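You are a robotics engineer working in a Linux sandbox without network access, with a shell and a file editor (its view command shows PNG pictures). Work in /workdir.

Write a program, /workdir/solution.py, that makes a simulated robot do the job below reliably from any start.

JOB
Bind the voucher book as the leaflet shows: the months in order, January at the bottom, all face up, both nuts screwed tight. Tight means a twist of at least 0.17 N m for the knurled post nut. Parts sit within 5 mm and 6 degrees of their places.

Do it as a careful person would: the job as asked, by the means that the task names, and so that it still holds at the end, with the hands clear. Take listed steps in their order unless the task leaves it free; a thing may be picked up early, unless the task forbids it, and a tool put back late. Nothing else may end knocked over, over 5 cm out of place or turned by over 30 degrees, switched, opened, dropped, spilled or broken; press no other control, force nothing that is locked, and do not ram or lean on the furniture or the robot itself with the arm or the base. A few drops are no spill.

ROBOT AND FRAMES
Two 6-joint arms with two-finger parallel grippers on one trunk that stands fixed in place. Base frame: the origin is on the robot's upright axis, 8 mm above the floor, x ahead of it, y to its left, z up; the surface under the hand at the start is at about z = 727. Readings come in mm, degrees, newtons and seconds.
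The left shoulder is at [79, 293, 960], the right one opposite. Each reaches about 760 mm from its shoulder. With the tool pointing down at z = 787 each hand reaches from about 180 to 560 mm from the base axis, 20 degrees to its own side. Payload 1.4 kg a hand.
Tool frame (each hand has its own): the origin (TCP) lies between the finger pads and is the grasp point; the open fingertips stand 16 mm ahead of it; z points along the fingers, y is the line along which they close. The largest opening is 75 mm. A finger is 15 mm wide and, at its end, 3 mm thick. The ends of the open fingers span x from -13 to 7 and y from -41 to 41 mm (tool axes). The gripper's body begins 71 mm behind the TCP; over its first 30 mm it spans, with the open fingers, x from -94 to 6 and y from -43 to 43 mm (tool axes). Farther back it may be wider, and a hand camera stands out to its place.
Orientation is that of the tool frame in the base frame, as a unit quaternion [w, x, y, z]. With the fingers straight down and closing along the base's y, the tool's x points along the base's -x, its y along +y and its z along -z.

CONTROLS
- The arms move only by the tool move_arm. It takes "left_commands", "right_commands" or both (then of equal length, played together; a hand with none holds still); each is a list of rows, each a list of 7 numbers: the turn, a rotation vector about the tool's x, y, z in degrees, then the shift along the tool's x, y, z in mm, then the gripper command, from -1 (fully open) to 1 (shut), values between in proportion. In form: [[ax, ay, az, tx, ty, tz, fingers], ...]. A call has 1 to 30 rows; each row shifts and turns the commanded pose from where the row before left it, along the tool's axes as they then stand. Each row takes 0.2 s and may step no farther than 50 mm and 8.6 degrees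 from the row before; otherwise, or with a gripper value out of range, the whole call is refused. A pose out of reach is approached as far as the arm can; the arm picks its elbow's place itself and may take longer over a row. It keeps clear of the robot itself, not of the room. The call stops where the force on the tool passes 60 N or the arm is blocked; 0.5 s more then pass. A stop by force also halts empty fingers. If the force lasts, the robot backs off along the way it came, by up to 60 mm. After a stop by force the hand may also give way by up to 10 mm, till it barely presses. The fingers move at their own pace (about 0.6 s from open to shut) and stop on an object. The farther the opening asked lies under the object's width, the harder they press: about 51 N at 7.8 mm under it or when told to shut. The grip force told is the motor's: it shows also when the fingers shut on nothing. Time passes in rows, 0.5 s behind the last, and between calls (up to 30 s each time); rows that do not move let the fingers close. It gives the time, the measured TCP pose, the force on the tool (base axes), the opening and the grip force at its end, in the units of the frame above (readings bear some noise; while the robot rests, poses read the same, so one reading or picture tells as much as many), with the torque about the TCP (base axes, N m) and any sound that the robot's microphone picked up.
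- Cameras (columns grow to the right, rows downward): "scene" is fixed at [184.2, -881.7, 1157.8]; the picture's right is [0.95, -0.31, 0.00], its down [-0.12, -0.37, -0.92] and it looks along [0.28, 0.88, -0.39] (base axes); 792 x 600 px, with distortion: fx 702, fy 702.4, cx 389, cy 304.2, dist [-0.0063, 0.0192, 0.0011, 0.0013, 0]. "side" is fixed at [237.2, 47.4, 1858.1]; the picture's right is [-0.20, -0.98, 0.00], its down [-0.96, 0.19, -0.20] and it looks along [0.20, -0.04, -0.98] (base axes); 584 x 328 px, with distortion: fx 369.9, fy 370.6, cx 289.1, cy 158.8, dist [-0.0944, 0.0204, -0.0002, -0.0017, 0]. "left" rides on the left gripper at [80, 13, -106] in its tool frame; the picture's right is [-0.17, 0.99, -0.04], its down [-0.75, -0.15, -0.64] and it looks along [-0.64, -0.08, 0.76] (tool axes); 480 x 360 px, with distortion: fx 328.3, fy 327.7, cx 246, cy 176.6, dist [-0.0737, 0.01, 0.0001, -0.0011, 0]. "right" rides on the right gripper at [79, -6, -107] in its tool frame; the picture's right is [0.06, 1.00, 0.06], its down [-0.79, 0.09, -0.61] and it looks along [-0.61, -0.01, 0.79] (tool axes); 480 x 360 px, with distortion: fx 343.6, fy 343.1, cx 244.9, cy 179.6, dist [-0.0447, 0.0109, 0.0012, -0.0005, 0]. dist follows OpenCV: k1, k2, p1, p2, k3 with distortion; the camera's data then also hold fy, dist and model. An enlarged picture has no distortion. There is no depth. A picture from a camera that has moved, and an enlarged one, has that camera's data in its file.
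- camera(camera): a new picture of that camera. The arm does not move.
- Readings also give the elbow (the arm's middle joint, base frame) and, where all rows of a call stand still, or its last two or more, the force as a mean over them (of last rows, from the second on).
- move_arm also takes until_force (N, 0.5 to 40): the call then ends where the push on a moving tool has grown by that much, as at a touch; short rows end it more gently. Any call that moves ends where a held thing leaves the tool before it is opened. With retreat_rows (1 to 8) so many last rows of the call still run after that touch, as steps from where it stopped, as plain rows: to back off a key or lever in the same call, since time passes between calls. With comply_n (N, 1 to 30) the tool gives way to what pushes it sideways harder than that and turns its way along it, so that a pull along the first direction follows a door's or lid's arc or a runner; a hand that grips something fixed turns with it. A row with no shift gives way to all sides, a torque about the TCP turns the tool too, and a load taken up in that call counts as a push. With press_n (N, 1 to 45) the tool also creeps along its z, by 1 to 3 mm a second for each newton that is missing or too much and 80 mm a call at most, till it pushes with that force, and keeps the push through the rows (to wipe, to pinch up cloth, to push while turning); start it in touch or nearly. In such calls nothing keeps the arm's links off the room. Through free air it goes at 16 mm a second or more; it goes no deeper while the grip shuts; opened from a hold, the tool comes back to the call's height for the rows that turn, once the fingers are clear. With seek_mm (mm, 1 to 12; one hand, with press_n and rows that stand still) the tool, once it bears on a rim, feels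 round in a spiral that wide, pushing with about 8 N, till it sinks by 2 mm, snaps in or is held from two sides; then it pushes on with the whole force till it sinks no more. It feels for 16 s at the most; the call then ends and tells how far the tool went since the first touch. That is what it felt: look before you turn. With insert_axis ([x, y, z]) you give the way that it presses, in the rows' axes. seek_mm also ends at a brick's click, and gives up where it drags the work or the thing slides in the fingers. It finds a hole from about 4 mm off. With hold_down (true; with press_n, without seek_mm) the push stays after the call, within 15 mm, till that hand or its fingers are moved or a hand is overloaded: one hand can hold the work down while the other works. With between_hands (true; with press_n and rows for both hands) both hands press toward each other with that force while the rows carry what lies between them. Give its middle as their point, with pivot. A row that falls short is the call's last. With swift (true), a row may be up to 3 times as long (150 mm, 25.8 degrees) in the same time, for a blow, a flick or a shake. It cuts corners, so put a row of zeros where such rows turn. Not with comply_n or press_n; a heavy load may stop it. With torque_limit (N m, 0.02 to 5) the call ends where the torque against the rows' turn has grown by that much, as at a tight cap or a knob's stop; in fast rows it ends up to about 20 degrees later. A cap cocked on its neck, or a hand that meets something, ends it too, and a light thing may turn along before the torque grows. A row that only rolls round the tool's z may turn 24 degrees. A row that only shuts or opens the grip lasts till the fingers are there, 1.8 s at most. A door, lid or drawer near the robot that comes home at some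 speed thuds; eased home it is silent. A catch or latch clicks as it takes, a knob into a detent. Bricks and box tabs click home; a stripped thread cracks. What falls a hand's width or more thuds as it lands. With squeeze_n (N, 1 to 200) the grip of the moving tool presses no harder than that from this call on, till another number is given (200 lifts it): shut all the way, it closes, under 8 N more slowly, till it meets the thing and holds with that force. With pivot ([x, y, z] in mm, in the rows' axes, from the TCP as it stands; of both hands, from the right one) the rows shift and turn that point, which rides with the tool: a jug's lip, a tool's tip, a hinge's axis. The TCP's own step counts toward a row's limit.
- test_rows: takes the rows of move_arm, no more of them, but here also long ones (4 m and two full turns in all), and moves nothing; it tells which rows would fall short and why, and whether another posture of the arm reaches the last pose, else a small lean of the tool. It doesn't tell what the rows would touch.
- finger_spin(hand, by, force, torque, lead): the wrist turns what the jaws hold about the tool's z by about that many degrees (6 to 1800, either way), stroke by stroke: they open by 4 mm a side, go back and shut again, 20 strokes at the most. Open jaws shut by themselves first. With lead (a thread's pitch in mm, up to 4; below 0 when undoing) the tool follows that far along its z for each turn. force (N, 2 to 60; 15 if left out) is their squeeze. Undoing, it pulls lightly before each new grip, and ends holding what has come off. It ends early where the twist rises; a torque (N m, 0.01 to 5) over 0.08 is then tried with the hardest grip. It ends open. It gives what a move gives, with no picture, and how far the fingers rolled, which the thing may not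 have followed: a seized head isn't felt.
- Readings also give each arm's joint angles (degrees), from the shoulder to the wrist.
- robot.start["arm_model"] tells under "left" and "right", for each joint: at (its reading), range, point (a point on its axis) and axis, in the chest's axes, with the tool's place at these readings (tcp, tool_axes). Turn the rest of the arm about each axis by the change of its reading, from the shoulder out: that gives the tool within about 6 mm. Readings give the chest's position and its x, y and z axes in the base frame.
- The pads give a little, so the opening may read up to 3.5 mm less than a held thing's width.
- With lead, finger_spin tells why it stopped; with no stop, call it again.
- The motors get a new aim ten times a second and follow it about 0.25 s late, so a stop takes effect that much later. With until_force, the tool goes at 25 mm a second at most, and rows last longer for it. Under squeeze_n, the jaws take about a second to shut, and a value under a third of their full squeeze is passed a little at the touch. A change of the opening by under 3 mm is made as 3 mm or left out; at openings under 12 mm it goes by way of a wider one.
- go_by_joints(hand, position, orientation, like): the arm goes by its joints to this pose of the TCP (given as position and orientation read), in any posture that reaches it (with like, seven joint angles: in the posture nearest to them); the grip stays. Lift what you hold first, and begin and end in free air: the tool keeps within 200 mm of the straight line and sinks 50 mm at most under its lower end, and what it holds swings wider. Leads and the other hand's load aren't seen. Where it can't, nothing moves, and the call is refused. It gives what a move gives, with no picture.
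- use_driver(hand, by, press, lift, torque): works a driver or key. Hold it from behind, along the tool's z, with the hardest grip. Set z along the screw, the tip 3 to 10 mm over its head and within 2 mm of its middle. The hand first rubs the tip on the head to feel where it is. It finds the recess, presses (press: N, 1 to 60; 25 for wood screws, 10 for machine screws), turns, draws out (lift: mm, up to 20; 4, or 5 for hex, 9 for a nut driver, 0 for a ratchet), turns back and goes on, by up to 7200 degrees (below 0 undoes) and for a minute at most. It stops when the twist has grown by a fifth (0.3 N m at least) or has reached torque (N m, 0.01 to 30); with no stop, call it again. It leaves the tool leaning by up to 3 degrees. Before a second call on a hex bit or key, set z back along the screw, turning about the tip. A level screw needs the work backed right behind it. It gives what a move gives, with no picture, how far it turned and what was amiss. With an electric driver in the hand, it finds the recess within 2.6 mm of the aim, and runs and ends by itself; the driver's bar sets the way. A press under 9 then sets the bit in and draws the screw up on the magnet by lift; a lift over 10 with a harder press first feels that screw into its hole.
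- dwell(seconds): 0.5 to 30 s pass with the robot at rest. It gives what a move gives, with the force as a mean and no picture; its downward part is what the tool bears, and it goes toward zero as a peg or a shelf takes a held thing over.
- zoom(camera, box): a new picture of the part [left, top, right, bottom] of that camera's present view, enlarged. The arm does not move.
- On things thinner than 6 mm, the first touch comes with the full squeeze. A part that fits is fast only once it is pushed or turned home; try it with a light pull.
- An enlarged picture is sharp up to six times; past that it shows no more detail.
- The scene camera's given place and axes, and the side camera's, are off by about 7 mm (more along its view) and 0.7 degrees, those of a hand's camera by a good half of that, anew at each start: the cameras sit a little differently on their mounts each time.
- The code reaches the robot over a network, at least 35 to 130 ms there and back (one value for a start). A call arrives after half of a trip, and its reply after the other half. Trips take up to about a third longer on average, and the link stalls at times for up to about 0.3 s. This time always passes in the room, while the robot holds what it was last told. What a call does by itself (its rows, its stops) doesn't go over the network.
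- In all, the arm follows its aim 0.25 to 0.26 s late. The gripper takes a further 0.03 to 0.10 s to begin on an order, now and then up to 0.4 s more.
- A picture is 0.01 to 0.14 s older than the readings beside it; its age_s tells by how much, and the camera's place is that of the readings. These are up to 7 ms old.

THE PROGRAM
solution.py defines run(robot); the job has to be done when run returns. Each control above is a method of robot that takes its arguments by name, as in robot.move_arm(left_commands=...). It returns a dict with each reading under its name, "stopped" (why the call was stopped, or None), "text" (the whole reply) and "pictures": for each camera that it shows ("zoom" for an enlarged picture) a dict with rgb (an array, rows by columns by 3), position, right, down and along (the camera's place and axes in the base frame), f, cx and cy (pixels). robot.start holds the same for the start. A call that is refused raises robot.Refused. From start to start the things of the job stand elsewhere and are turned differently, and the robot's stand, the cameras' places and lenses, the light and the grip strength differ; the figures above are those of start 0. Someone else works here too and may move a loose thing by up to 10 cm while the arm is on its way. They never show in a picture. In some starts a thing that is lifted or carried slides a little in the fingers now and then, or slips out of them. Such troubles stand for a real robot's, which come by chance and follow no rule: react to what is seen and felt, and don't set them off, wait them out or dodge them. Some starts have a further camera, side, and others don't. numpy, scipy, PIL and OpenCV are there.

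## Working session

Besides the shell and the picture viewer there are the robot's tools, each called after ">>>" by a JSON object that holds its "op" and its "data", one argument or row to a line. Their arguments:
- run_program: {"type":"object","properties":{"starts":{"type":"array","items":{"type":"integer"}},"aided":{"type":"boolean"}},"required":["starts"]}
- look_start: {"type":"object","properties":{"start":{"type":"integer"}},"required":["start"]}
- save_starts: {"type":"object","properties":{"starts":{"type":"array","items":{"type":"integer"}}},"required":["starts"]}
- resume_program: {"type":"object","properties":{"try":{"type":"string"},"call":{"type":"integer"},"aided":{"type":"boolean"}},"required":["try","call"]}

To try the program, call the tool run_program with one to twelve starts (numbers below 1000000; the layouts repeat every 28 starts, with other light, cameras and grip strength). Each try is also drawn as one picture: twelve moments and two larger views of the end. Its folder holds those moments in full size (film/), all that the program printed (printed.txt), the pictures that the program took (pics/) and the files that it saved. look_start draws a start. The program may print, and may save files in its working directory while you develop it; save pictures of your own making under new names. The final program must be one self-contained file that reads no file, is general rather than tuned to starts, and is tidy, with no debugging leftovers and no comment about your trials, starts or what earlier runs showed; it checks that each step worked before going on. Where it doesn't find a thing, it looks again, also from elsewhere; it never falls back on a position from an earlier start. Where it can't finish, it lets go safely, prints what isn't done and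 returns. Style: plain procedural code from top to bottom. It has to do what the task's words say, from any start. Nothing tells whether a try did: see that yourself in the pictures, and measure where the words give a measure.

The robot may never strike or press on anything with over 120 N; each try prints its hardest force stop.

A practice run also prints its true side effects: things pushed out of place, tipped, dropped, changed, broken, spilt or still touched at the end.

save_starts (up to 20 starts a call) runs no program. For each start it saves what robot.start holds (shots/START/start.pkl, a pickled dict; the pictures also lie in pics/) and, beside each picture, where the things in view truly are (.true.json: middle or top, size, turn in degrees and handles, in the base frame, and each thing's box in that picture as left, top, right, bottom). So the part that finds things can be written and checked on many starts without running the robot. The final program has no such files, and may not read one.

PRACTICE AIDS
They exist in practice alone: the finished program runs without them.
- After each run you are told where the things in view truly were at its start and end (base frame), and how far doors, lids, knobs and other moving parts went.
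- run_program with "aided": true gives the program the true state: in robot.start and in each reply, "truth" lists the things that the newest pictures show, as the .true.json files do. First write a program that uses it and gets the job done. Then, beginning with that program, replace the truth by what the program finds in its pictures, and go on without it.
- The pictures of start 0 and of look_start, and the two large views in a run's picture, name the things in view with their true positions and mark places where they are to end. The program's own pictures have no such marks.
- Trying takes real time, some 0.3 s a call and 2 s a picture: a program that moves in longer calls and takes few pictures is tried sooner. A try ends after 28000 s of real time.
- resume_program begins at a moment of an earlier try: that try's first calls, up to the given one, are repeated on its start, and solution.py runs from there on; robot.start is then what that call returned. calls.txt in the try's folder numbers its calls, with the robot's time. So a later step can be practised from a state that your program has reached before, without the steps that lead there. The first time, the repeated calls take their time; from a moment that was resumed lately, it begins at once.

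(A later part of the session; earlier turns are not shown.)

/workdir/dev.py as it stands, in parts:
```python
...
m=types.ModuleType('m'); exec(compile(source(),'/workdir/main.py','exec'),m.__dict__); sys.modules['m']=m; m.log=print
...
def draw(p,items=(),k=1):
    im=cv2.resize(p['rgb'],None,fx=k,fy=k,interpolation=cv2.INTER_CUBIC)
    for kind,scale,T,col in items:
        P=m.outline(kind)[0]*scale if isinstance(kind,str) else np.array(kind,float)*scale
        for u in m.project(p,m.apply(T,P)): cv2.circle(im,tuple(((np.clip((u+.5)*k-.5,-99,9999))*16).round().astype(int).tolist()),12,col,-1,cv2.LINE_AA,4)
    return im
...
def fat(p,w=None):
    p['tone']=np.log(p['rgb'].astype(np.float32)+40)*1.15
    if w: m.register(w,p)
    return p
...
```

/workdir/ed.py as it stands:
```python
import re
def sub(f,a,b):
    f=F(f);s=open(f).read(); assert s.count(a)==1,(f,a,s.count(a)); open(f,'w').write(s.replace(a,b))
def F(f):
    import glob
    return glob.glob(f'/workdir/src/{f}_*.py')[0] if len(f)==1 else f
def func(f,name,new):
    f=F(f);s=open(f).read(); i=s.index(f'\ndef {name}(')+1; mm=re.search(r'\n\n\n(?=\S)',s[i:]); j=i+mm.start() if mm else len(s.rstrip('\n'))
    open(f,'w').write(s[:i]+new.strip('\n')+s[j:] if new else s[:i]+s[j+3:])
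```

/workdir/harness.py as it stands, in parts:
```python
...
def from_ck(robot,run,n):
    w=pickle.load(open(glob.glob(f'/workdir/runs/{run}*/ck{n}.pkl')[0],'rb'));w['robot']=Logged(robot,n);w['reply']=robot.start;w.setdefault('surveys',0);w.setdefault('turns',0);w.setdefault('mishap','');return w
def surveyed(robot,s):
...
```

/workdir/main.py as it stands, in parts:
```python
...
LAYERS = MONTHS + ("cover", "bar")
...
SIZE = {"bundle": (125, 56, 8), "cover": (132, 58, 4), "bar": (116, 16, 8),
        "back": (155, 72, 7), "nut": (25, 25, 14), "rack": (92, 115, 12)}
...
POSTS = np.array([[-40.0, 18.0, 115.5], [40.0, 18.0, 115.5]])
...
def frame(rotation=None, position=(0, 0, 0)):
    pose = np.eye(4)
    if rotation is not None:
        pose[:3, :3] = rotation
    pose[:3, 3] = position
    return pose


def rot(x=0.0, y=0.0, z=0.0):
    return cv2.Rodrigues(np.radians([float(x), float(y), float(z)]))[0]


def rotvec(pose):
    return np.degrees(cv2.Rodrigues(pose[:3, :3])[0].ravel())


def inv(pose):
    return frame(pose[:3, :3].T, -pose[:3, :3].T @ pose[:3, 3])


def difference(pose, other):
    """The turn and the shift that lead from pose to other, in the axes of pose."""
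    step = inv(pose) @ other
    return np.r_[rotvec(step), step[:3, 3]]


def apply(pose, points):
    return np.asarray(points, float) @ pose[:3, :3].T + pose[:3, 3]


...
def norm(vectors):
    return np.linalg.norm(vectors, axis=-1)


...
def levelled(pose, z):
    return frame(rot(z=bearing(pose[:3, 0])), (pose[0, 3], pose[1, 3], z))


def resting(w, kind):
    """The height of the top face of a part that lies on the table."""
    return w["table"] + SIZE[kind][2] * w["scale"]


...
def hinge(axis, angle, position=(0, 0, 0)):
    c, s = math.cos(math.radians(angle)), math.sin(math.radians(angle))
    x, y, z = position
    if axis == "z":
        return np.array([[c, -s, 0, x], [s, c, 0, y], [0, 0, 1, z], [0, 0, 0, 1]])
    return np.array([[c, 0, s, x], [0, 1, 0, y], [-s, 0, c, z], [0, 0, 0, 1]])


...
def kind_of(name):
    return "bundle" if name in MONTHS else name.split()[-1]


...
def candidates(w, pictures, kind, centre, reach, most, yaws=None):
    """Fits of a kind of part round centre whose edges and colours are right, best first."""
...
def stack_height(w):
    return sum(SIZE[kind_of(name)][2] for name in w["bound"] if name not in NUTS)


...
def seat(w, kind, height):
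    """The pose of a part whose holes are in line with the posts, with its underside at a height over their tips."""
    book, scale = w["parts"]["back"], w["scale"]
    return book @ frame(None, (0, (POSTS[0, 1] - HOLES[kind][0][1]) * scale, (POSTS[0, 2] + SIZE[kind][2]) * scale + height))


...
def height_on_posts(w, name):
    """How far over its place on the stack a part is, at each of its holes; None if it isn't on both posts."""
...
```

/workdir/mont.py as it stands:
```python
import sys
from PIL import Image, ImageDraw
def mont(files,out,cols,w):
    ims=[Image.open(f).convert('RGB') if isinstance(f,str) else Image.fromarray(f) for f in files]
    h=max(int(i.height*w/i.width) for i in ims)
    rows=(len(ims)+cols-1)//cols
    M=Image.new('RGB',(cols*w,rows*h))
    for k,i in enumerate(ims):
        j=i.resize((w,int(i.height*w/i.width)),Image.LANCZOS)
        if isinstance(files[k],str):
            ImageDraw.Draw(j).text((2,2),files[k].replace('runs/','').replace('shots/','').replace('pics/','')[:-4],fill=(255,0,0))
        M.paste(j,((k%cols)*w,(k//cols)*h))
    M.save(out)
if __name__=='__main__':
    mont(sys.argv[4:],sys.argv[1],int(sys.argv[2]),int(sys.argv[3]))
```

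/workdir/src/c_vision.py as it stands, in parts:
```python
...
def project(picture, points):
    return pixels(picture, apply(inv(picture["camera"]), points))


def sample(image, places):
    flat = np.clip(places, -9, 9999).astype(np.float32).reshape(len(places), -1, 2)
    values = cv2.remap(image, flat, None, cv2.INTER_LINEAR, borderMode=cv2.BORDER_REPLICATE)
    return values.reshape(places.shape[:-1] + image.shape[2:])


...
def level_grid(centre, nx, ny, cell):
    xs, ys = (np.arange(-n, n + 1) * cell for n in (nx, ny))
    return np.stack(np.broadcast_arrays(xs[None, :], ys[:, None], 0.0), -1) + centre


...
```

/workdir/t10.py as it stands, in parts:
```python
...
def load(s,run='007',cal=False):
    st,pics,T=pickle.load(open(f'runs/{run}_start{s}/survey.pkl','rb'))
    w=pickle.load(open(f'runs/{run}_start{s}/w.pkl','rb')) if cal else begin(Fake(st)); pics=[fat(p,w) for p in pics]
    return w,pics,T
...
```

```bash
cd /workdir && ./S '042_start3' | sed -n "/CK.*November/,/CK.*first nut/p" | grep -v -E "^(HELD|OVER|DOWN|DEEP)"; ./P '042_start3' 700-722,815-900 7 228
```

```text
CK 671 ('November',) 1271
SEEN November 1.0 [0.37 -0.19 0.03 -0.15 0.53 0.68]
STEP November bind left
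GRIP November left 53.2 4.4 [0.29 -0.42 1.87] 0.42
GRIP AGAIN 53.4 5.1
TIPS [-0.96 -1.76 -1.12 -1.76] [0.73 0.87] 80.1
TIPS [1.28 1.76 1.28 1.44] [0.63 0.79] 80.3
SEEN November 0.94 [17.84 -0.86 -0.37 1.58 0.59 5.15]
HEIGHTS [10.23 11.33]
CK 713 ('November',) 1382
SEEN November 0.74 [-1.28 -0.26 0.33 -1.81 -0.64 -0.21]
HEIGHTS [9.18 10.76]
CK 719 ('November',) 1390
SEEN November 0.92 [-16.57 0.94 -0.15 0.24 1.75 2.5 ]
HEIGHTS [-2.3 -2.04]
CK 721 ('December',) 1392
SEEN December 0.99 [-0.27 0.52 0.41 -3.16 -1.5 2.94]
STEP December push left
CK 736 ('December',) 1410
SEEN December 0.99 [0.27 0.09 -11.07 -1.7 -0.19 -0.37]
STEP December carry left
GRIP December left 55.5 5.5 [-3.17 -1.28 0.98] -0.66
CK 748 ('December',) 1426
SEEN December 0.99 [-0.19 -0.09 0.77 1.91 2.36 -0.15]
STEP December bind left
GRIP December left 55.7 3.6 [0.81 -2.24 2.08] 0.42
TIPS [-0.32 -0.32 -0.16 0. ] [0.81 0.84] 79.6
SEEN December 0.95 [-0.2 -0.28 -0.27 -0.18 0.31 -1.1 ]
HEIGHTS [-1.38 -0.99]
CK 775 ('cover',) 1480
SEEN cover 0.97 [-0.6 -0.51 -0.2 0.74 0.05 0.83]
SEEN bar 0.99 [-0.02 1.24 0.98 0.08 0.31 0.57]
STEP cover carry left
GRIP cover left 57.2 9.4 [0.97 0.1 -6.63] 0.0
CK 787 ('cover',) 1500
SEEN cover 0.9 [0.68 0.51 0.52 -0.77 0.96 -1.37]
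STEP cover bind left
GRIP cover left 57.0 10.0 [-0.1 2.11 2.78] 0.42
TIPS [-1.28 -1.12 -1.6 -0.96] [0.8 0.83] 80.1
TIPS [1.6 0.96 1.6 0.64] [0.78 0.78] 80.2
CK 826 ('cover',) 1591
SEEN cover 0.73 [12.49 -1.05 -0.56 3.84 -2.54 1.25]
HEIGHTS [4.49 5.86]
CK 832 ('cover',) 1598
SEEN cover 0.7 [1.37 0.04 0.3 -1.4 2.35 5.31]
HEIGHTS [5.5 6.91]
CK 838 ('cover',) 1607
SEEN cover 0.72 [1.28 0.43 -0.12 -0.09 1.51 7.05]
HEIGHTS [7.35 8.14]
CK 844 ('cover',) 1617
SEEN cover 0.72 [-21.3 0.32 0.06 0.3 3.27 12.54]
SEEN cover 0.61 [8.03 8.33 1.08 -4.01 -3.65 10.07]
HEIGHTS [25.39 14.11]
CK 854 ('cover',) 1652
SEEN cover 0.7 [-9.69 -0.33 0.31 -10.93 17.2 -99. ]
SEEN cover 0.8 [-13.73 -11.95 177.1 28.97 0.51 -7.38]
SEEN cover 0.61 [9.79 -9.39 -178.94 -3.42 17.83 109.38]
MISHAP cover wasn't where it had been
CK 868 ('cover',) 1692
SEEN cover 0.7 [8.28 -5.86 0.16 1.06 0.08 0.47]
HEIGHTS [6.11 7.14]
CK 874 ('cover',) 1701
SEEN cover 0.68 [1.88 -0.18 0.26 -0.95 2.09 7.15]
HEIGHTS [7.47 8.85]
CK 880 ('cover',) 1711
SEEN cover 0.68 [4.13 -0.2 0.08 -0.62 2.86 11.52]
HEIGHTS [12.49 14.17]
CK 886 ('cover',) 1725
SEEN cover 0.74 [-31.25 -8.46 -0.59 25.94 -16.78 -89.19]
SEEN cover 0.75 [-14.44 18.97 -176.05 -24.31 -5.22 4.06]
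 #898 t=1475.5 move_arm l n=5 p=[255.6, 14.3, 866.6] F=[0.1, 1.0, 3.7] M=[0.01, 0.29, -0.06] gap=74.5 grip=0.1 {'left hand out of reach, approached as far as the arm can'
SEEN cover 0.75 [3.28 -0.09 0.1 -33.3 -11.46 -2.92]
MISHAP cover wasn't where it had been
CK 901 ('cover',) 1764
SEEN cover 0.67 [2.23 33.63 176.66 36.65 27.09 101.84]
SEEN cover 0.83 [-19.04 1.09 -0.22 6.19 2.68 4.28]
SEEN cover 0.71 [-2.17 0.32 0.17 -2.18 -1.21 -6.29]
HEIGHTS [4.45 4.24]
CK 910 ('bar',) 1786
SEEN bar 0.97 [0.01 0.34 0.11 -0.5 0.27 2.49]
STEP bar carry left
GRIP bar left 16.0 30.5 [0.68 -0.02 -1.95] 0.0
CK 921 ('bar',) 1802
SEEN bar 0.98 [-0. -0.18 -0.24 3.01 5.98 -1.42]
STEP bar bind left
GRIP bar left 15.0 30.4 [1.36 1.63 2.45] 0.42
TIPS [-1.76 0.64 -1.76 0.96] [0.84 0.71] 79.8
SEEN bar 0.9 [-0. -0.07 0.01 0.31 -0.42 0.19]
HEIGHTS [0.15 0.24]
CK 948 ('first nut',) 1871
```

View /workdir/v/a.jpg

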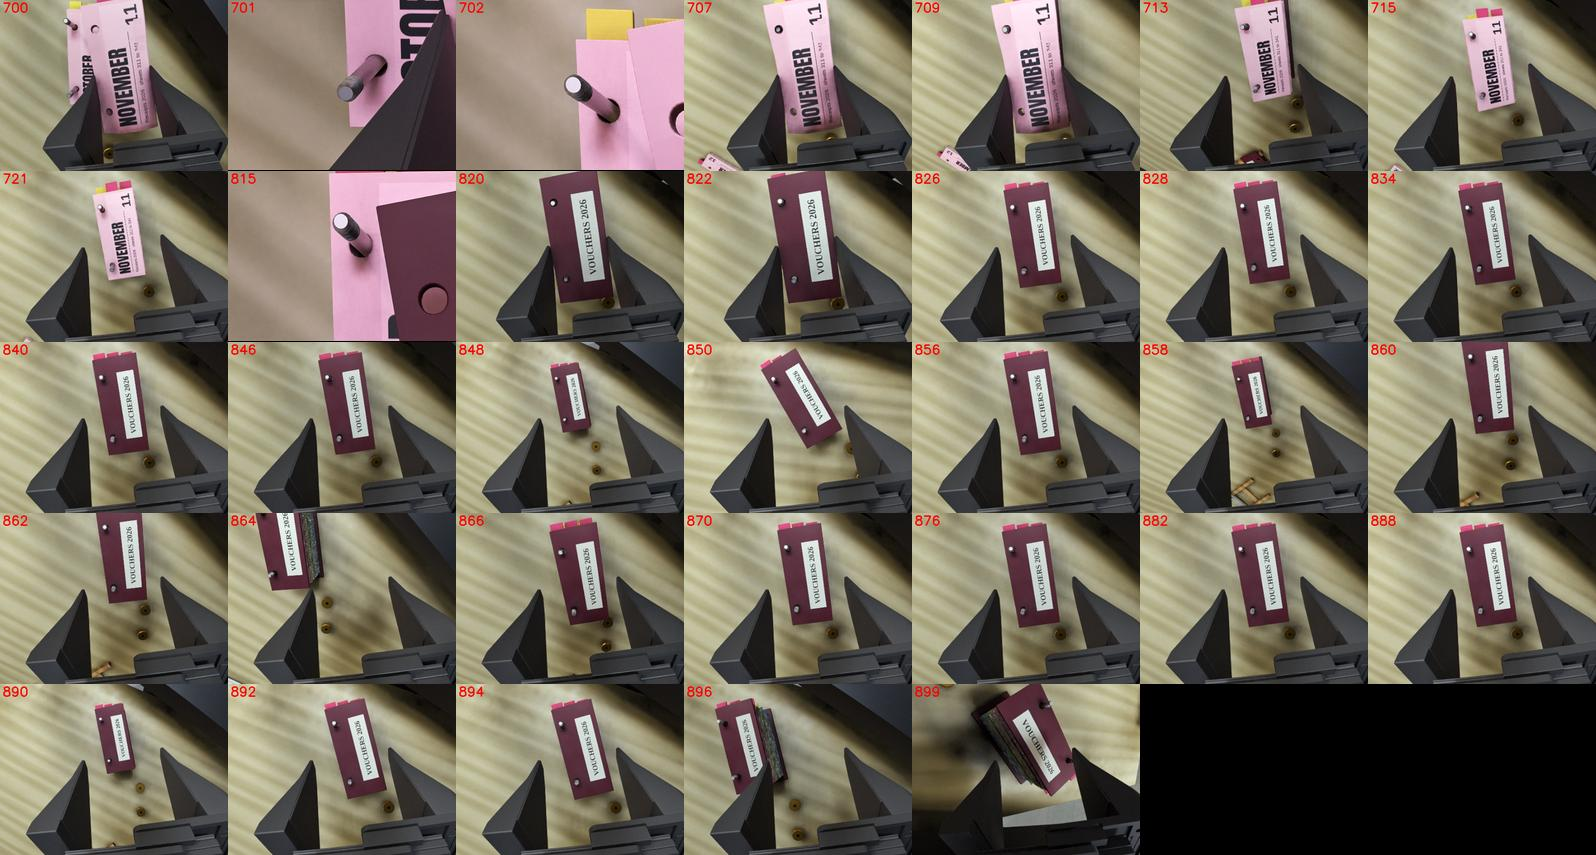

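```bash
cd /workdir && for s in 0 1 2 3; do ls -l --time-style=full-iso runs/042_start$s/{ck0.pkl,log.txt,film.png} | awk '{print $7,$9}'; done; ./S '042_start3' | sed -n "/CK.*first nut/,\$p" | grep -v "^NUT" | awk '/^GAP/{printf "%s ",$2;next}{print}'; ./S '042_start0' | sed -n "/CK.*first nut/,\$p" | grep -v "^NUT" | awk '/^GAP/{printf "%s ",$2;next}{print}'; grep -h "TIPS" runs/042_start3/log.txt | wc -l;  ./S '042_start3' | sed -n "1,/CK.*January/p"; ./S '042_start0' | sed -n "1,/CK.*January/p"
```

```text
01:04:20.756500476 runs/042_start0/ck0.pkl
00:00:00.000000000 runs/042_start0/film.png
02:44:43.343742947 runs/042_start0/log.txt
01:04:23.620013286 runs/042_start1/ck0.pkl
00:00:00.000000000 runs/042_start1/film.png
01:27:11.587951852 runs/042_start1/log.txt
01:04:26.122363471 runs/042_start2/ck0.pkl
00:00:00.000000000 runs/042_start2/film.png
01:18:10.837902542 runs/042_start2/log.txt
01:04:23.836320748 runs/042_start3/ck0.pkl
00:00:00.000000000 runs/042_start3/film.png
01:56:55.891895013 runs/042_start3/log.txt
CK 948 ('first nut',) 1871
SEEN first nut 0.85 [0. -0. 0. -1.35 1.18 -0.33]
STEP first nut bind left
GRIP first nut left 23.6 20.8 [-1.5 0.19 -0.87] 0.0
TIP [2.08 -0.96 0. ] 0.42
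OVER [0.29 -0.78 4.53]
DOWN [-0.19 1.67 -2.67] 4.9
PULL 1.2 -5.3 [-2.95 -1.28 -0.33]
4.6 4.0 3.7 3.0 2.5 2.0 1.6 1.2 0.7 0.2 -0.3 -0.7 -1.1  #1023 t=1679.4 move_arm l n=10 {'swift': True, 'squeeze_n': 25, 'torque_limit': 0.12} p=[335.5, -6.8, 860.3] F=[-2.1, 2.8, 0.1] M=[0.04, 0.1, -0.09] gap=23.4 grip=23.3 s
TWIST 0.49 21
CK 1036 ('second nut',) 2457
SEEN second nut 0.93 [0. -0. 0. 1.48 -0.75 0.2 ]
STEP second nut bind left
GRIP second nut left 16.2 0.2 [1.66 -0.33 -0.81] 0.0
MISHAP the fingers missed second nut
CK 1044 ('second nut',) 2465
SEEN second nut 0.89 [0. 0. 0. 45.45 69.12 -1.14]
SEEN second nut 0.82 [0. 0. 0. -1.02 1.1 2.26]
STEP second nut bind left
GRIP second nut left 23.8 24.2 [1.38 0.08 -0.33] 0.0
TIP [3.2 1.28 0. ] 0.42
OVER [-0. 0.77 4.43]
DOWN [-0.28 0.29 -2.08] 5.6
PULL 1.8 -6.3 [-2.45 -1.05 0.75]
5.6 5.4 5.0 4.7 4.2 3.5 2.9 2.6 2.0 1.4 1.0 0.6 0.2  #1122 t=1825.4 move_arm l n=10 {'swift': True, 'squeeze_n': 25, 'torque_limit': 0.12} p=[274.4, -65.6, 862.6] F=[0.5, -0.9, 2.6] M=[0.08, 0.05, -0.13] gap=22.9 grip=22.8
TWIST 0.56 21
CK 1135 ('first nut',) 3083
TWIST 0.51 14
CK 1150 () 3147
CK 1008 ('first nut',) 2182
SEEN first nut 0.98 [-0. 0. 0. 0.58 1.73 0.36]
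STEP first nut bind left
GRIP first nut left 24.1 24.6 [0.14 -1.45 -0.99] 0.0
TIP [-1.28 -1.92 0. ] 0.64
OVER [-0.48 -0.39 5.06]
DOWN [-0.03 -0.92 -3.95] 8.0
PULL 2.0 -6.1 [1.33 1.12 -0.05]
4.2 3.3 2.6 2.0 1.5 1.0 0.5 -0.1 -0.6 -1.1 -1.6 -2.1  #1082 t=1910.9 move_arm l n=10 {'swift': True, 'squeeze_n': 25, 'torque_limit': 0.12} p=[351.7, 57.4, 863.4] F=[-1.3, -0.1, 0.7] M=[-0.03, -0.08, -0.13] gap=24.1 grip=26
TWIST 0.58 28
CK 1095 ('second nut',) 4126
SEEN second nut 0.92 [-0. -0. -0. 6.26 1.85 0.54]
STEP second nut bind left
GRIP second nut left 23.4 24.8 [0.24 -1.93 -2.21] 0.0
TIP [-1.6 -0.48 0. ] 0.56
OVER [-0.67 -0.44 5.18]
DOWN [0.06 -0.15 -3.03] 4.7
PULL 1.7 -7.6 [2.72 0.93 -0.43]
4.9 4.3 3.7 3.2 2.8 2.1 1.7 1.3 0.8 0.3 -0.2 -0.6  #1166 t=2036.0 move_arm l n=10 {'swift': True, 'squeeze_n': 25, 'torque_limit': 0.12} p=[301.6, -11.3, 864.3] F=[3.1, -2.4, 4.4] M=[0.12, -0.08, -0.13] gap=23.8 grip=22.
TWIST 0.53 35
CK 1181 ('first nut',) 5736
TWIST 0.51 28
CK 1197 () 6019
19
CK 0 ([],) 0
CK 72 ('back',) 379
SEEN back 0.67 [1.9 5.18 1.94 0.39 -5.02 6.61]
SEEN second nut 0.92 [-0. -0. -0. -2.48 1.15 0.27]
STEP back carry left
GRIP back left 5.0 51.4 [6.13 -3.17 3.04] -0.5
BOOK [-0.67 -0.76 -10.95 -2.6 -3.53 0.46]
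CK 94 ('January',) 423
CK 0 ([],) 0
CK 72 ('back',) 394
SEEN back 0.8 [0.96 -0.68 -0.18 0.72 -3.45 5.24]
SEEN second nut 0.86 [0. -0. -0. -2.21 0.03 -2.63]
STEP back carry left
GRIP back left 5.0 50.9 [-1.27 1.02 -0.83] -0.5
BOOK [0.05 -0.33 -1.62 1.15 2.15 2.07]
CK 87 ('January',) 428
```

View /workdir/runs/042_start3/film.png

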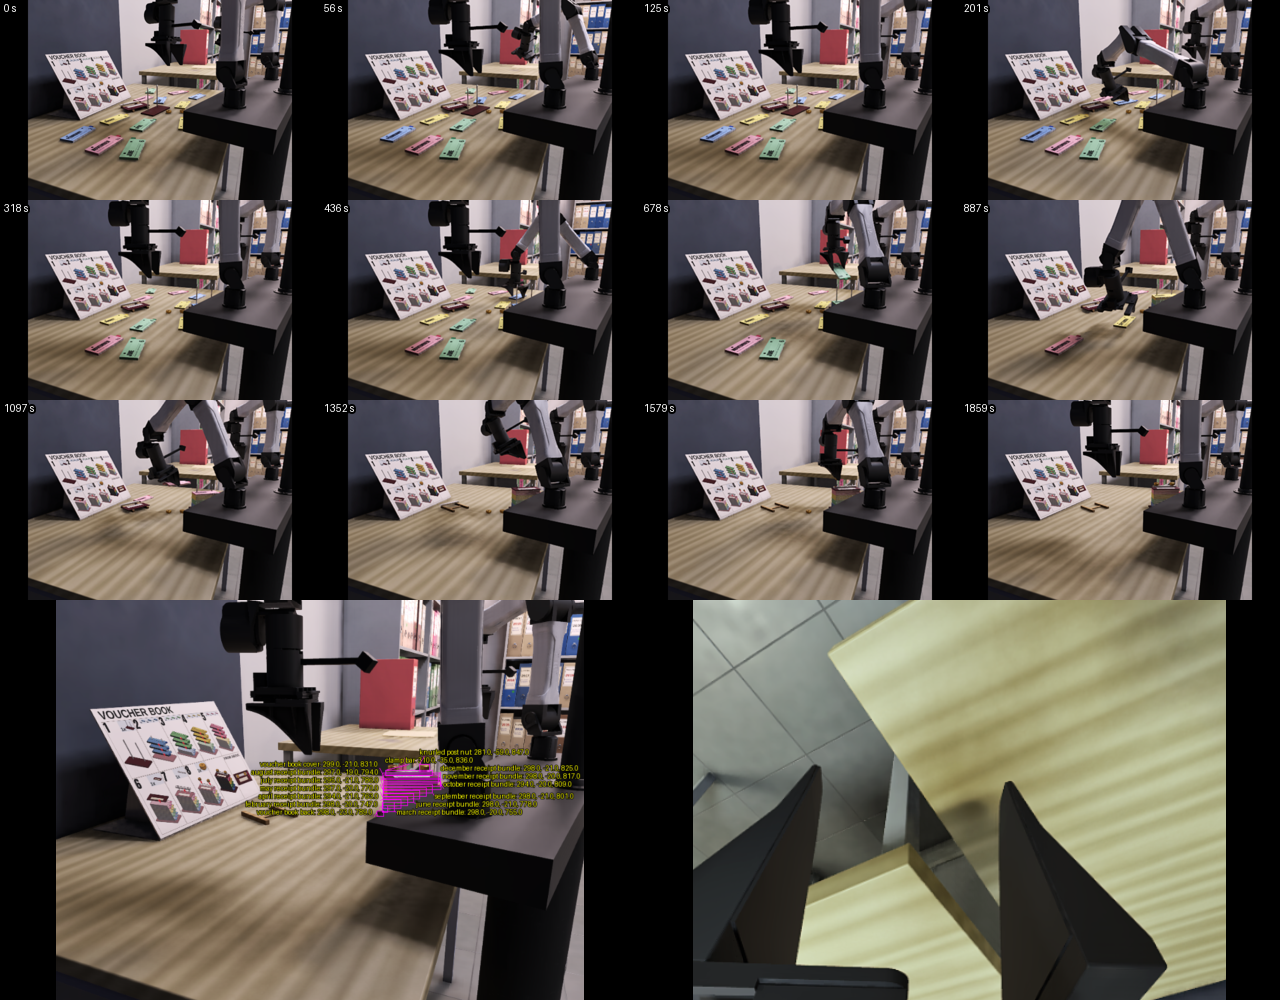

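```bash
cd /workdir && cat >> src/c_vision.py <<'E'

# ---------------------------------------------------------------- finding parts by their print

def relief(picture, kind, scale, pose, margin=0):
    """The print on a part's top face, freed of light and shade; 0 where the picture doesn't show it."""
    length, width, _ = SIZE[kind]
    places = project(picture, apply(pose, level_grid(0, length // 2 - 3 + margin, width // 2 - 3 + margin, scale)))
    seen = (sample(picture["free"], places) > 0.99).astype(np.float32)
    grey = sample(picture["tone"], places).mean(2) * seen
    fine, coarse = (cv2.GaussianBlur(grey, (0, 0), blur) / (cv2.GaussianBlur(seen, (0, 0), blur) + 1e-6) for blur in (0.9, 4))
    return (fine - coarse) * seen


def find_print(picture, kind, scale, face, guesses):
    """The pose, within 12 mm of one of the guesses, at which a picture shows this print best, and their correlation."""
    def misfit(pose, step):
        view = relief(picture, kind, scale, pose @ frame(rot(*step[:3]), step[3:]))
        first, second = (view * (face != 0)).ravel(), (face * (view != 0)).ravel()
        return first / (norm(first) + 1e-6) - second / (norm(second) + 1e-6)

    starts, found = [], []
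    for guess in guesses:
        _, score, _, (x, y) = cv2.minMaxLoc(cv2.matchTemplate(relief(picture, kind, scale, guess, 12), face, cv2.TM_CCORR_NORMED))
        starts.append((score, guess @ frame(None, ((x - 12) * scale, (y - 12) * scale, 0))))
    for score, pose in sorted(starts, key=lambda rated: rated[0])[-3:]:
        for _ in range(12):
            now = misfit(pose, np.zeros(6))
            change = np.stack([misfit(pose, step) - misfit(pose, -step) for step in np.eye(6) / 2], 1)
            step = np.linalg.solve(change.T @ change + 1e-5 * np.eye(6), -change.T @ now)
            pose = pose @ frame(rot(*step[:3]), step[3:])
        found.append(((score > 0.1) * (1 - norm(misfit(pose, np.zeros(6))) ** 2 / 2), pose))
    return max(found, key=lambda rated: rated[0])

E
cat > t45.py <<'E'
from dev import *
from m import *
m.log=lambda *a:None
for run in sys.argv[1:]:
    d=glob.glob(f'runs/{run}')[0];L=open(d+'/log.txt').read().split('\n');faces={};n=ck=0;lastlook=None
    cks=sorted(int(os.path.basename(f)[2:-4]) for f in glob.glob(d+'/ck*.pkl'))
    def W(n): return pickle.load(open(f'{d}/ck{n}.pkl','rb'))
    def Pic(n,w): return fat(pickle.load(open(f'{d}/p/{n}.pkl','rb')),w)
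    for l in L:
        if 'camera' in l and l.strip().startswith('#') and 'zoom' not in l: n=int(l.split()[0][1:])
        if l.startswith('CK'): ck=int(l.split()[1]);name=re.sub(r"[(',)]",'',l.split()[2])
        if l.startswith('STEP') and ' bind ' in l and name in LAYERS[:-1]:
            w=W(ck);p=Pic(n,w);r=candidates(w,[p],kind_of(name),w['parts'][name][:3,3],40,3)[0];faces[name]=relief(p,kind_of(name),w['scale'],r['pose'])
        if l.startswith('HEIGHTS') and name in faces:
            nx=[c for c in cks if c>=n]
            if not nx: continue
            w=W(nx[0]);w['bound']=[b for b in w['bound'] if b!=name];p=Pic(n,w);out=[];t=time.time()
            for nm in [name]+[b for b in w['bound'][-1:] if b in faces]:
                k=kind_of(nm);left=(POSTS[0,2]-stack_height(w))*w['scale']
                g=[seat(w,k,h)@hinge('z',y) for h in np.arange(-left-8,2,4) for y in (-3,0,3)]
                sc,pose=find_print(p,k,w['scale'],faces[nm],g);w['parts'][nm]=pose
                out+=[nm[:3],round(float(sc),2),height_on_posts(w,nm),rotvec(inv(w['parts']['back'])@pose)]
            print(n,*out,l[8:],round((faces[name]!=0).mean(),2),round(time.time()-t,1))
E
python t45.py 042_start0 042_start3 023_start4
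```

```text
144 Jan 0.92 [-3.75 -4.82] [-4.74  0.8  -0.68] [-1.22 -1.35] 1.0 0.8
329 Feb 0.94 [-4.   -5.21] [-4.47  0.89 -0.63] Jan 0.53 [1.39 7.63] [ 8.52 -4.53 -0.54] [-1.64 -1.52] 0.99 1.6
374 Mar 0.93 [-4.09 -4.08] [-5.41 -0.05  0.8 ] Feb 0.64 [-6.26  1.03] [-10.16  -5.28   0.26] [-1.33 -1.14] 1.0 1.4
401 Apr 0.91 [-3.47 -3.61] [-3.45  0.11 -0.3 ] Mar 0.54 [-6.47 -6.68] [-7.22  0.12  0.41] [-1.1  -1.34] 1.0 1.5
467 May 0.9 [-2.26 -4.69] [-4.23  1.73  0.29] Apr 0.51 [  4.74 -14.37] [-13.03  13.41   4.68] [-1.17 -1.  ] 1.0 1.5
493 Jun 0.9 [-3.39 -3.49] [-3.07  0.08 -0.18] May 0.65 [ -9.65 -13.69] [-0.41  2.9  -0.68] [-1.56 -1.56] 1.0 1.8
536 Jul 0.94 [-5.2  -6.95] [-6.01  1.27 -0.38] Jun 0.64 [-10.38  -4.9 ] [ 2.18 -3.93 -0.47] [-3.17 -3.05] 0.97 1.7
581 Aug 0.47 [-11.81 -11.95] [-5.03  0.1  -0.13] Jul 0.94 [-12.67 -14.26] [-5.93  1.16 -0.32] [2.61 2.1 ] 1.0 1.3
607 Sep 0.94 [-11.92 -12.91] [-4.93  0.72 -0.24] Aug 0.48 [ -8.43 -11.69] [-1.45  2.34 -0.35] [8.   3.62] 1.0 1.2
609 Sep 0.94 [-11.75 -12.65] [-4.39  0.66 -0.49] Aug 0.48 [ -8.82 -10.9 ] [-0.56  1.5  -0.63] [7.82 6.19] 1.0 1.4
615 Sep 0.94 [-11.46 -12.6 ] [-3.49  0.82 -0.14] Aug 0.48 [ -9.35 -10.75] [-0.9   1.01 -0.32] [4.46 4.61] 1.0 1.5
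633 Sep 0.94 [-12.39 -13.91] [-5.45  1.1  -0.19] Aug 0.48 [ -8.16 -11.97] [-1.14  2.74 -0.31] [0.67 0.31] 1.0 1.4
694 Oct 0.95 [-11.75 -13.68] [-5.49  1.41 -0.62] Sep 0.47 [-17.03  -7.43] [-3.2  -6.87 -1.07] [7.62 0.29] 0.96 1.4
696 Oct 0.95 [-12.14 -14.16] [-5.91  1.5  -0.91] Sep 0.47 [-16.08  -4.83] [-4.43 -8.03 -1.49] [-5.43  4.55] 0.96 1.4
764 Nov 0.95 [-11.14 -11.94] [-5.09  0.58 -0.17] Oct 0.61 [ -6.03 -16.65] [-5.67  7.61  0.57] [1.39 0.6 ] 0.99 1.3
834 Dec 0.94 [-9.78 -8.57] [ 1.36 -0.88 -0.66] Nov 0.8 [-11.84  -2.34] [ 0.86 -6.82 -0.66] [ 0.32 -1.56] 1.0 1.3
899 cov 0.93 [-13.14 -11.  ] [-3.45 -1.53 -0.18] Dec 0.27 None [ 3.55  0.1  -0.17] [-5.24 -5.71] 1.0 1.2
137 Jan 0.95 [-4.22 -6.18] [-8.52  1.42 -0.05] [0.42 0.65] 1.0 0.7
190 Feb 0.95 [-3.76 -4.72] [-6.24  0.68  0.14] Jan 0.56 [1.36 7.5 ] [ 4.36 -4.39  0.4 ] [-0.13 -0.11] 1.0 1.4
327 Mar 0.96 [-5.05 -6.61] [-8.24  1.13 -0.14] Feb 0.66 [-7.36 -0.24] [-12.72  -5.09  -0.51] [-0.19  0.06] 1.0 1.4
353 Apr 0.94 [-3.16 -3.87] [-6.38  0.53 -0.34] Mar 0.57 [-8.55 -5.76] [-10.78  -1.98  -0.23] [0.74 0.94] 1.0 1.4
432 May 0.94 [-4.19 -5.28] [-8.5   0.82 -0.52] Apr 0.5 [-3.73  7.19] [ 1.22 -7.85 -0.41] [0.16 0.13] 1.0 1.7
459 Jun 0.93 [-3.88 -5.19] [-7.88  0.96 -0.37] May 0.68 [-10.72 -11.58] [-0.92  0.62 -0.88] [-0.43  0.02] 1.0 1.4
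500 Jul 0.91 [-4.37 -3.67] [-5.35 -0.48 -0.47] Jun 0.61 [-8.58 -4.78] [ 1.99 -2.73 -0.35] [-1.06 -0.56] 1.0 1.4
538 Aug 0.93 [-4.64 -4.51] [-4.51 -0.08 -0.34] Jul 0.46 [-4.83 -6.11] [ 6.74  0.88 -0.66] [-2.46 -2.04] 1.0 1.3
577 Sep 0.95 [-3.33 -3.43] [-4.82  0.1  -0.71] Aug 0.48 [-1.34 -2.22] [-2.34  0.65 -0.76] [-1.55 -1.45] 1.0 1.3
671 Oct 0.94 [-2.28 -1.61] [-2.92 -0.47 -0.47] Sep 0.48 [-4.97  9.94] [  4.14 -10.77  -0.35] [-0.93 -0.55] 1.0 1.2
713 Nov 0.96 [ 9.95 11.68] [16.64 -1.29 -0.2 ] Oct 0.56 [9.81 3.84] [15.51  4.3  -0.28] [10.23 11.33] 1.0 1.2
715 Nov 0.96 [8.21 9.51] [14.74 -0.94  0.04] Oct 0.57 [11.72  5.05] [15.01  4.73 -0.81] [ 9.18 10.76] 1.0 1.2
721 Nov 0.95 [-3.6  -2.35] [-2.02 -0.89 -0.25] Oct 0.57 [ 1.24 -6.55] [ 2.38  5.58 -0.43] [-2.3  -2.04] 1.0 1.1
775 Dec 0.97 [-2.66 -2.96] [-3.71  0.23 -0.21] Nov 0.82 [-4.    4.68] [-2.52 -6.23 -0.25] [-1.38 -0.99] 1.0 1.2
828 cov 0.92 [-7.88 -7.14] [-9.64 -0.47 -0.69] Dec 0.28 None [ 4.55 -4.16 -0.74] [4.49 5.86] 1.0 1.2
834 cov 0.92 [-8.16 -7.31] [-10.33  -0.58  -0.36] Dec 0.29 None [ 3.61 -3.42 -0.6 ] [5.5  6.91] 1.0 1.3
840 cov 0.92 [-7.81 -8.34] [-10.22   0.41  -0.31] Dec 0.28 None [ 1.12 -5.22 -0.61] [7.35 8.14] 1.0 1.2
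850 cov 0.9 [-7.98 -7.55] [-10.8   -0.24  -0.69] Dec 0.28 None [ 7.23  4.89 -0.79] [25.39 14.11] 1.0 1.2
870 cov 0.91 [-8.37 -6.58] [-9.   -1.24 -0.55] Dec 0.28 None [ 2.41 -2.84 -0.66] [6.11 7.14] 1.0 1.2
876 cov 0.92 [-6.25 -6.77] [-7.64  0.39 -0.32] Dec 0.28 None [ 4.71 -3.85 -0.54] [7.47 8.85] 1.0 1.2
882 cov 0.92 [-8.64 -8.1 ] [-11.16  -0.35  -0.36] Dec 0.28 None [ 1.91 -4.45 -0.7 ] [12.49 14.17] 1.0 1.3
910 cov 0.92 [-7.93 -5.74] [-7.08 -1.54 -0.5 ] Dec 0.29 None [ 2.41 -5.39 -1.41] [4.45 4.24] 1.0 1.2
```

```bash
cd /workdir && cat > t46.py <<'E'
from dev import *
from m import *
d='runs/042_start3'
def W(n): return pickle.load(open(f'{d}/ck{n}.pkl','rb'))
def Pic(n,w): return fat(pickle.load(open(f'{d}/p/{n}.pkl','rb')),w)
fs=sorted(int(os.path.basename(f)[:-4]) for f in glob.glob(f'{d}/p/*.pkl'));ims=[]
for name,ck,n,ck2 in (('cover',787,828,832),('May',None,432,432)):
    ck=ck or max(c for c in (int(os.path.basename(f)[2:-4]) for f in glob.glob(d+'/ck*.pkl')) if c<n)
    w=W(ck);k=kind_of(name);p=Pic(min(f for f in fs if f>ck),w);r=candidates(w,[p],k,w['parts'][name][:3,3],40,3)[0];face=relief(p,k,w['scale'],r['pose'])
    print(rotvec(inv(levelled(r['pose'],0))@r['pose']),r['pose'][2,3]-resting(w,k))
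    w=W(ck2);w['bound']=[b for b in w['bound'] if b!=name];q=Pic(n,w);left=(POSTS[0,2]-stack_height(w))*w['scale'];g=seat(w,k,-left)
    sc,pose=find_print(q,k,w['scale'],face,[g]);print(sc,difference(g,pose))
    v=relief(q,k,w['scale'],pose)
    ims+=[draw(p,[(k,w['scale'],r['pose'],(0,255,0))],2),draw(q,[(k,w['scale'],pose,(0,255,0)),(k,w['scale'],g,(0,0,255))],2),cv2.resize(np.clip(128+np.vstack([np.dstack([face,v,v]),np.dstack([face-v]*3)])*150,0,255).astype(np.uint8),(960,720))]
mont(ims,'v/a.jpg',3,600)
E
python t46.py
```

```text
[ 0.68  0.51 -0.  ] -1.3662755328804224
0.9154676 [ 1.85 -0.23 -0.64  2.03 -1.55 -2.3 ]
[-0.14  0.76  0.  ] 2.025799625054219
0.93859124 [-8.14  0.79 -0.51  2.04 -1.48 -2.  ]
```

View /workdir/v/a.jpg

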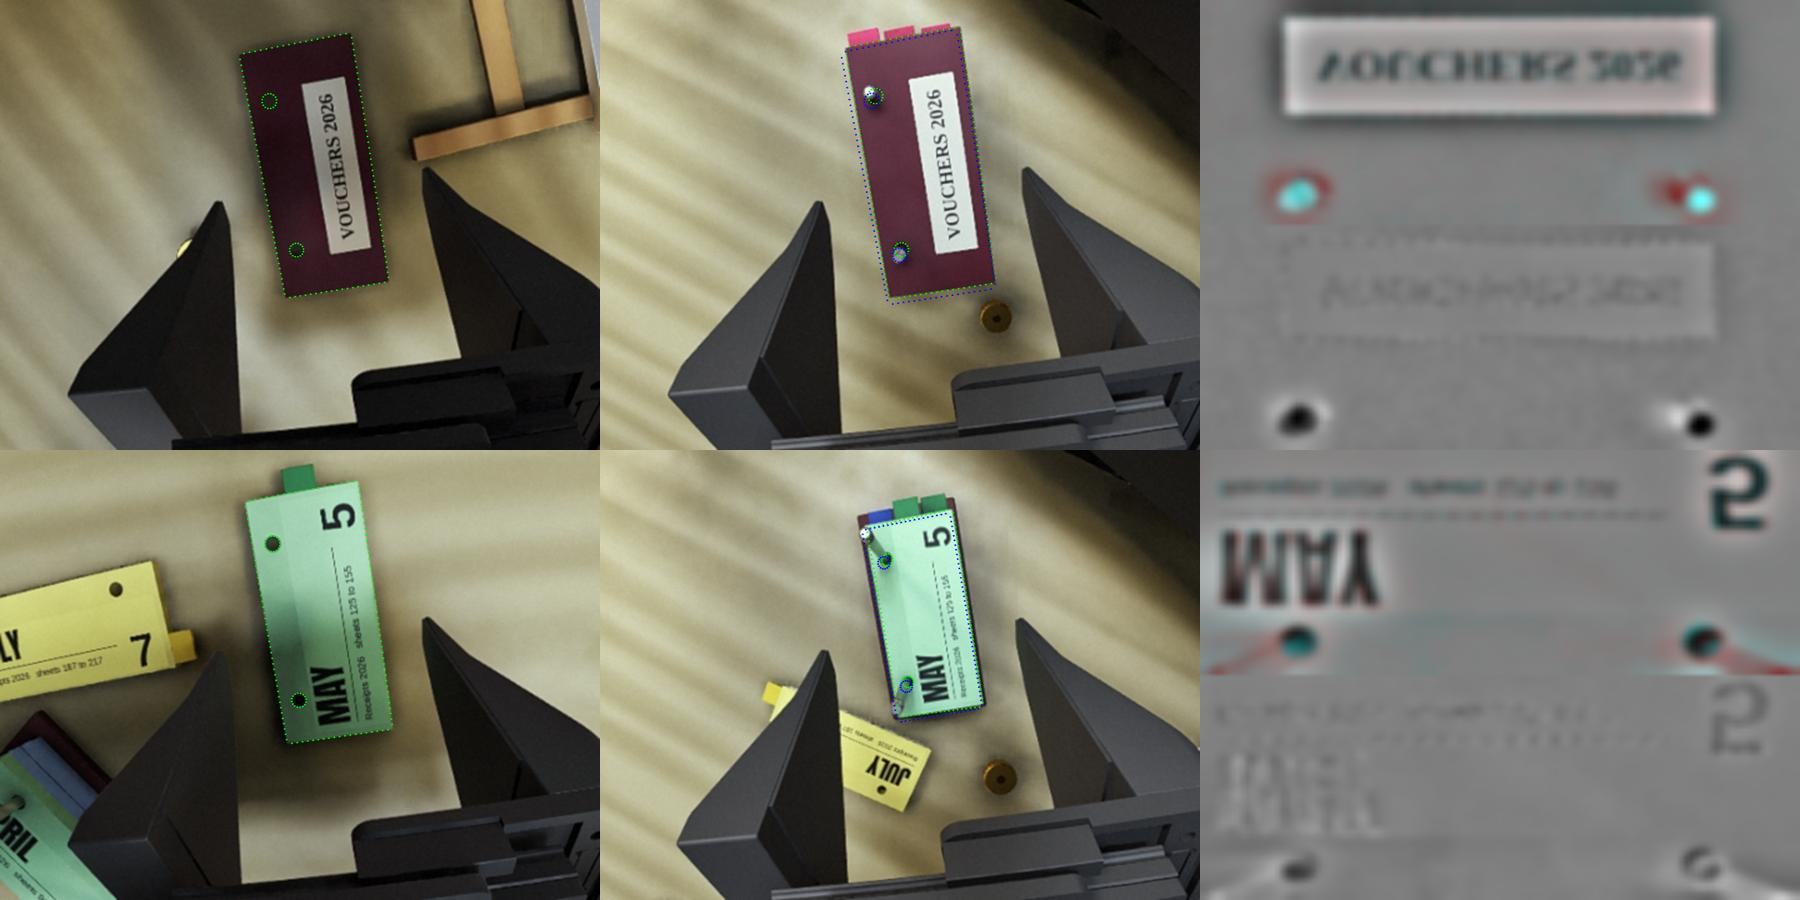

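```bash
cd /workdir && python - <<'E'
import sys; sys.path.insert(0,'/workdir')
from ed import *
func('c','relief','''
def relief(picture, kind, scale, pose, margin=0):
    """The print beside a part's holes, freed of light and shade; 0 where the picture doesn't show it."""
    grid = level_grid((0, -7, 0), SIZE[kind][0] // 2 - 3 + margin, 18 + margin, 1)
    places = project(picture, apply(pose, grid * scale))
    seen = (sample(picture["free"], places) > 0.99).astype(np.float32)
    grey = sample(picture["tone"], places).mean(2) * seen
    fine, coarse = (cv2.GaussianBlur(grey, (0, 0), blur) / (cv2.GaussianBlur(seen, (0, 0), blur) + 1e-6) for blur in (0.9, 4))
    return (fine - coarse) * seen
''')
sub('c','''    for score, pose in sorted(starts, key=lambda rated: rated[0])[-3:]:
        for _ in range(12):''','''    hold = np.array([1e-4, 1e-4, 1e-6, 1e-6, 1e-6, 1e-6])
    for score, start in sorted(starts, key=lambda rated: rated[0])[-4:]:
        pose = start
        for _ in range(10):''')
sub('c','''np.linalg.solve(change.T @ change + 1e-5 * np.eye(6), -change.T @ now)''','''np.linalg.solve(change.T @ change + np.diag(hold), hold * difference(pose, start) - change.T @ now)''')
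E
sed -i "s/g=\[seat(w,k,h)@hinge('z',y) for h in np.arange(-left-8,2,4) for y in (-3,0,3)\]/g=[seat(w,k,h)@frame(rot(x,0,y)) for h in np.arange(-left-8,2,4) for y in (-3,0,3) for x in (0,14)]/" t45.py; python t45.py 042_start0 042_start3 | cut -c1-130; grep -n -m8 -E "^CK|^STEP|^HEIGHTS" runs/023_start4/log.txt
```

```text
144 Jan 0.98 [-2.55 -2.21] [-0.6  -0.24 -0.74] [-1.22 -1.35] 1.0 1.1
329 Feb 0.99 [-2.16 -1.55] [ 0.75 -0.44 -0.71] Jan 0.69 None [12.49  9.16 -0.55] [-1.64 -1.52] 0.98 2.1
374 Mar 0.98 [-2.3  -1.46] [-0.26 -0.61  0.89] Feb 0.64 [-4.32  3.77] [-4.46 -5.84  0.73] [-1.33 -1.14] 1.0 2.1
401 Apr 0.98 [-1.9  -1.55] [ 0.05 -0.25 -0.36] Mar 0.52 [-4.11 -4.2 ] [-1.61  0.06  0.58] [-1.1  -1.34] 1.0 2.1
467 May 0.97 [-1.15 -1.84] [-0.46  0.49  0.26] Apr 0.48 [7.72 2.43] [13.5   4.12  2.5 ] [-1.17 -1.  ] 0.99 2.0
493 Jun 0.98 [-1.84 -1.07] [ 0.64 -0.55 -0.25] May 0.71 [ -8.44 -13.63] [ 0.42  3.72 -0.92] [-1.56 -1.56] 1.0 1.8
536 Jul 0.99 [-2.75 -3.45] [ 0.36  0.5  -0.44] Jun 0.62 [-1.82 11.73] [-1.41 -9.74 -0.73] [-3.17 -3.05] 0.96 1.6
581 Aug 0.42 [-7.09 -1.72] [-2.86 -3.84 -0.54] Jul 0.99 [ -9.98 -10.27] [ 1.    0.21 -0.46] [2.61 2.1 ] 1.0 1.6
607 Sep 0.99 [-10.24  -9.7 ] [ 0.2  -0.39 -0.28] Aug 0.49 [-3.52 -5.06] [10.76  1.04 -0.81] [8.   3.62] 1.0 1.5
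609 Sep 0.99 [-10.21  -9.65] [ 0.5  -0.4  -0.49] Aug 0.49 [-2.85 -5.3 ] [11.82  1.66 -1.07] [7.82 6.19] 1.0 1.4
615 Sep 0.99 [-10.37 -10.05] [ 0.03 -0.23 -0.19] Aug 0.49 [-3.64 -5.07] [11.83  0.96 -0.7 ] [4.46 4.61] 1.0 1.5
633 Sep 0.99 [-10.77 -10.25] [ 0.54 -0.37 -0.22] Aug 0.49 [-3.03 -4.75] [12.19  1.16 -0.79] [0.67 0.31] 1.0 1.4
694 Oct 0.99 [-9.96 -9.61] [ 0.56 -0.25 -0.75] Sep 0.41 None [16.96 -3.96 -0.06] [7.62 0.29] 0.95 1.4
696 Oct 0.99 [-10.16  -9.78] [ 0.27 -0.27 -0.99] Sep 0.42 None [14.88 -2.44 -0.59] [-5.43  4.55] 0.95 1.3
764 Nov 0.99 [-9.89 -9.48] [-0.68 -0.29 -0.04] Oct 0.62 [ 1.44 -5.58] [15.62  4.98 -0.85] [1.39 0.6 ] 0.99 1.3
834 Dec 0.99 [-9.94 -9.11] [ 0.52 -0.6  -0.64] Nov 0.84 [-11.56  -2.04] [ 1.23 -6.84 -0.63] [ 0.32 -1.56] 1.0 1.3
899 cov 0.99 [-10.13 -10.03] [ 0.04 -0.07 -0.17] Dec 0.29 None [ 1.41  2.74 -0.15] [-5.24 -5.71] 1.0 1.2
137 Jan 0.99 [-1.77 -1.5 ] [-0.86 -0.2  -0.16] [0.42 0.65] 1.0 1.1
190 Feb 0.99 [-1.83 -1.04] [-0.15 -0.57  0.1 ] Jan 0.71 None [11.7   7.77 -0.04] [-0.13 -0.11] 1.0 2.0
327 Mar 0.99 [-2.35 -2.02] [-0.32 -0.24 -0.17] Feb 0.63 [-5.49  3.19] [-6.75 -6.23 -0.17] [-0.19  0.06] 1.0 1.9
353 Apr 0.99 [-1.15  0.28] [ 0.44 -1.03 -0.35] Mar 0.53 [-6.81 -6.58] [-5.42 -0.2   0.72] [0.74 0.94] 1.0 1.8
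432 May 0.98 [-1.39  0.24] [ 1.14 -1.17 -0.42] Apr 0.46 [ 1.99 -1.44] [1.69 2.49 2.16] [0.16 0.13] 1.0 1.4
459 Jun 0.98 [-1.73  0.19] [ 0.15 -1.38 -0.4 ] May 0.73 [ -9.58 -13.48] [-1.79  2.81 -1.12] [-0.43  0.02] 1.0 1.4
500 Jul 0.99 [-1.65 -0.78] [ 0.05 -0.62 -0.55] Jun 0.61 [-10.86  -4.54] [ 0.33 -4.54 -0.49] [-1.06 -0.56] 1.0 1.4
538 Aug 0.99 [-2.66 -1.23] [ 0.75 -1.02 -0.37] Jul 0.43 [4.01 5.62] [ 4.65 -1.18 -0.54] [-2.46 -2.04] 1.0 1.3
577 Sep 1.0 [-1.83 -0.57] [-0.04 -0.9  -0.72] Aug 0.47 [6.18 2.05] [ 9.21  2.85 -1.42] [-1.55 -1.45] 1.0 1.3
671 Oct 0.99 [-1.2   0.07] [ 0.09 -0.91 -0.49] Sep 0.43 None [14.63 -0.51 -0.25] [-0.93 -0.55] 1.0 1.3
713 Nov 1.0 [10.1  11.81] [16.41 -1.28 -0.28] Oct 0.56 [11.07  2.6 ] [16.76  6.03 -0.91] [10.23 11.33] 1.0 1.3
715 Nov 1.0 [ 9.15 10.76] [16.1  -1.17 -0.02] Oct 0.57 [13.65  6.37] [17.88  5.08 -1.45] [ 9.18 10.76] 1.0 1.3
721 Nov 1.0 [-2.62 -1.04] [ 0.37 -1.13 -0.35] Oct 0.58 [ 6.16 -2.43] [10.97  6.07 -1.45] [-2.3  -2.04] 1.0 1.3
775 Dec 1.0 [-1.42 -0.81] [-0.16 -0.43 -0.32] Nov 0.84 [-2.24  7.64] [ 2.11 -7.1   0.15] [-1.38 -0.99] 1.0 1.2
828 cov 0.99 [-2.88 -2.63] [-0.3  -0.18 -0.67] Dec 0.31 None [10.46  6.02 -2.06] [4.49 5.86] 1.0 1.2
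834 cov 0.99 [-3.01 -2.56] [-0.52 -0.31 -0.35] Dec 0.32 None [ 3.74  7.31 -0.89] [5.5  6.91] 1.0 1.3
840 cov 0.99 [-3.1  -2.78] [-0.46 -0.23 -0.33] Dec 0.32 None [ 2.42  7.78 -1.1 ] [7.35 8.14] 1.0 1.2
850 cov 0.99 [-2.61 -2.25] [-0.4  -0.25 -0.72] Dec 0.33 None [ 1.97  9.22 -1.48] [25.39 14.11] 1.0 1.2
870 cov 0.99 [-3.36 -2.93] [-0.33 -0.31 -0.53] Dec 0.32 None [ 8.49  5.28 -1.79] [6.11 7.14] 1.0 1.2
876 cov 0.99 [-2.91 -2.46] [-0.56 -0.32 -0.32] Dec 0.31 None [-0.15  5.18 -0.44] [7.47 8.85] 1.0 1.1
882 cov 0.99 [-3.05 -2.56] [-0.5  -0.35 -0.33] Dec 0.32 None [ 2.83  5.07 -1.05] [12.49 14.17] 1.0 1.3
910 cov 0.99 [-4.16 -3.37] [ 0.   -0.57 -0.42] Dec 0.31 None [ 1.59 -4.71 -2.02] [4.45 4.24] 1.0 1.4
78:CK 72 back 416
84:STEP back carry left
98:CK 87 January 452
103:STEP January carry right
114:CK 99 January 473
121:STEP January bind left
155:CK 127 February 529
160:STEP February push left
```

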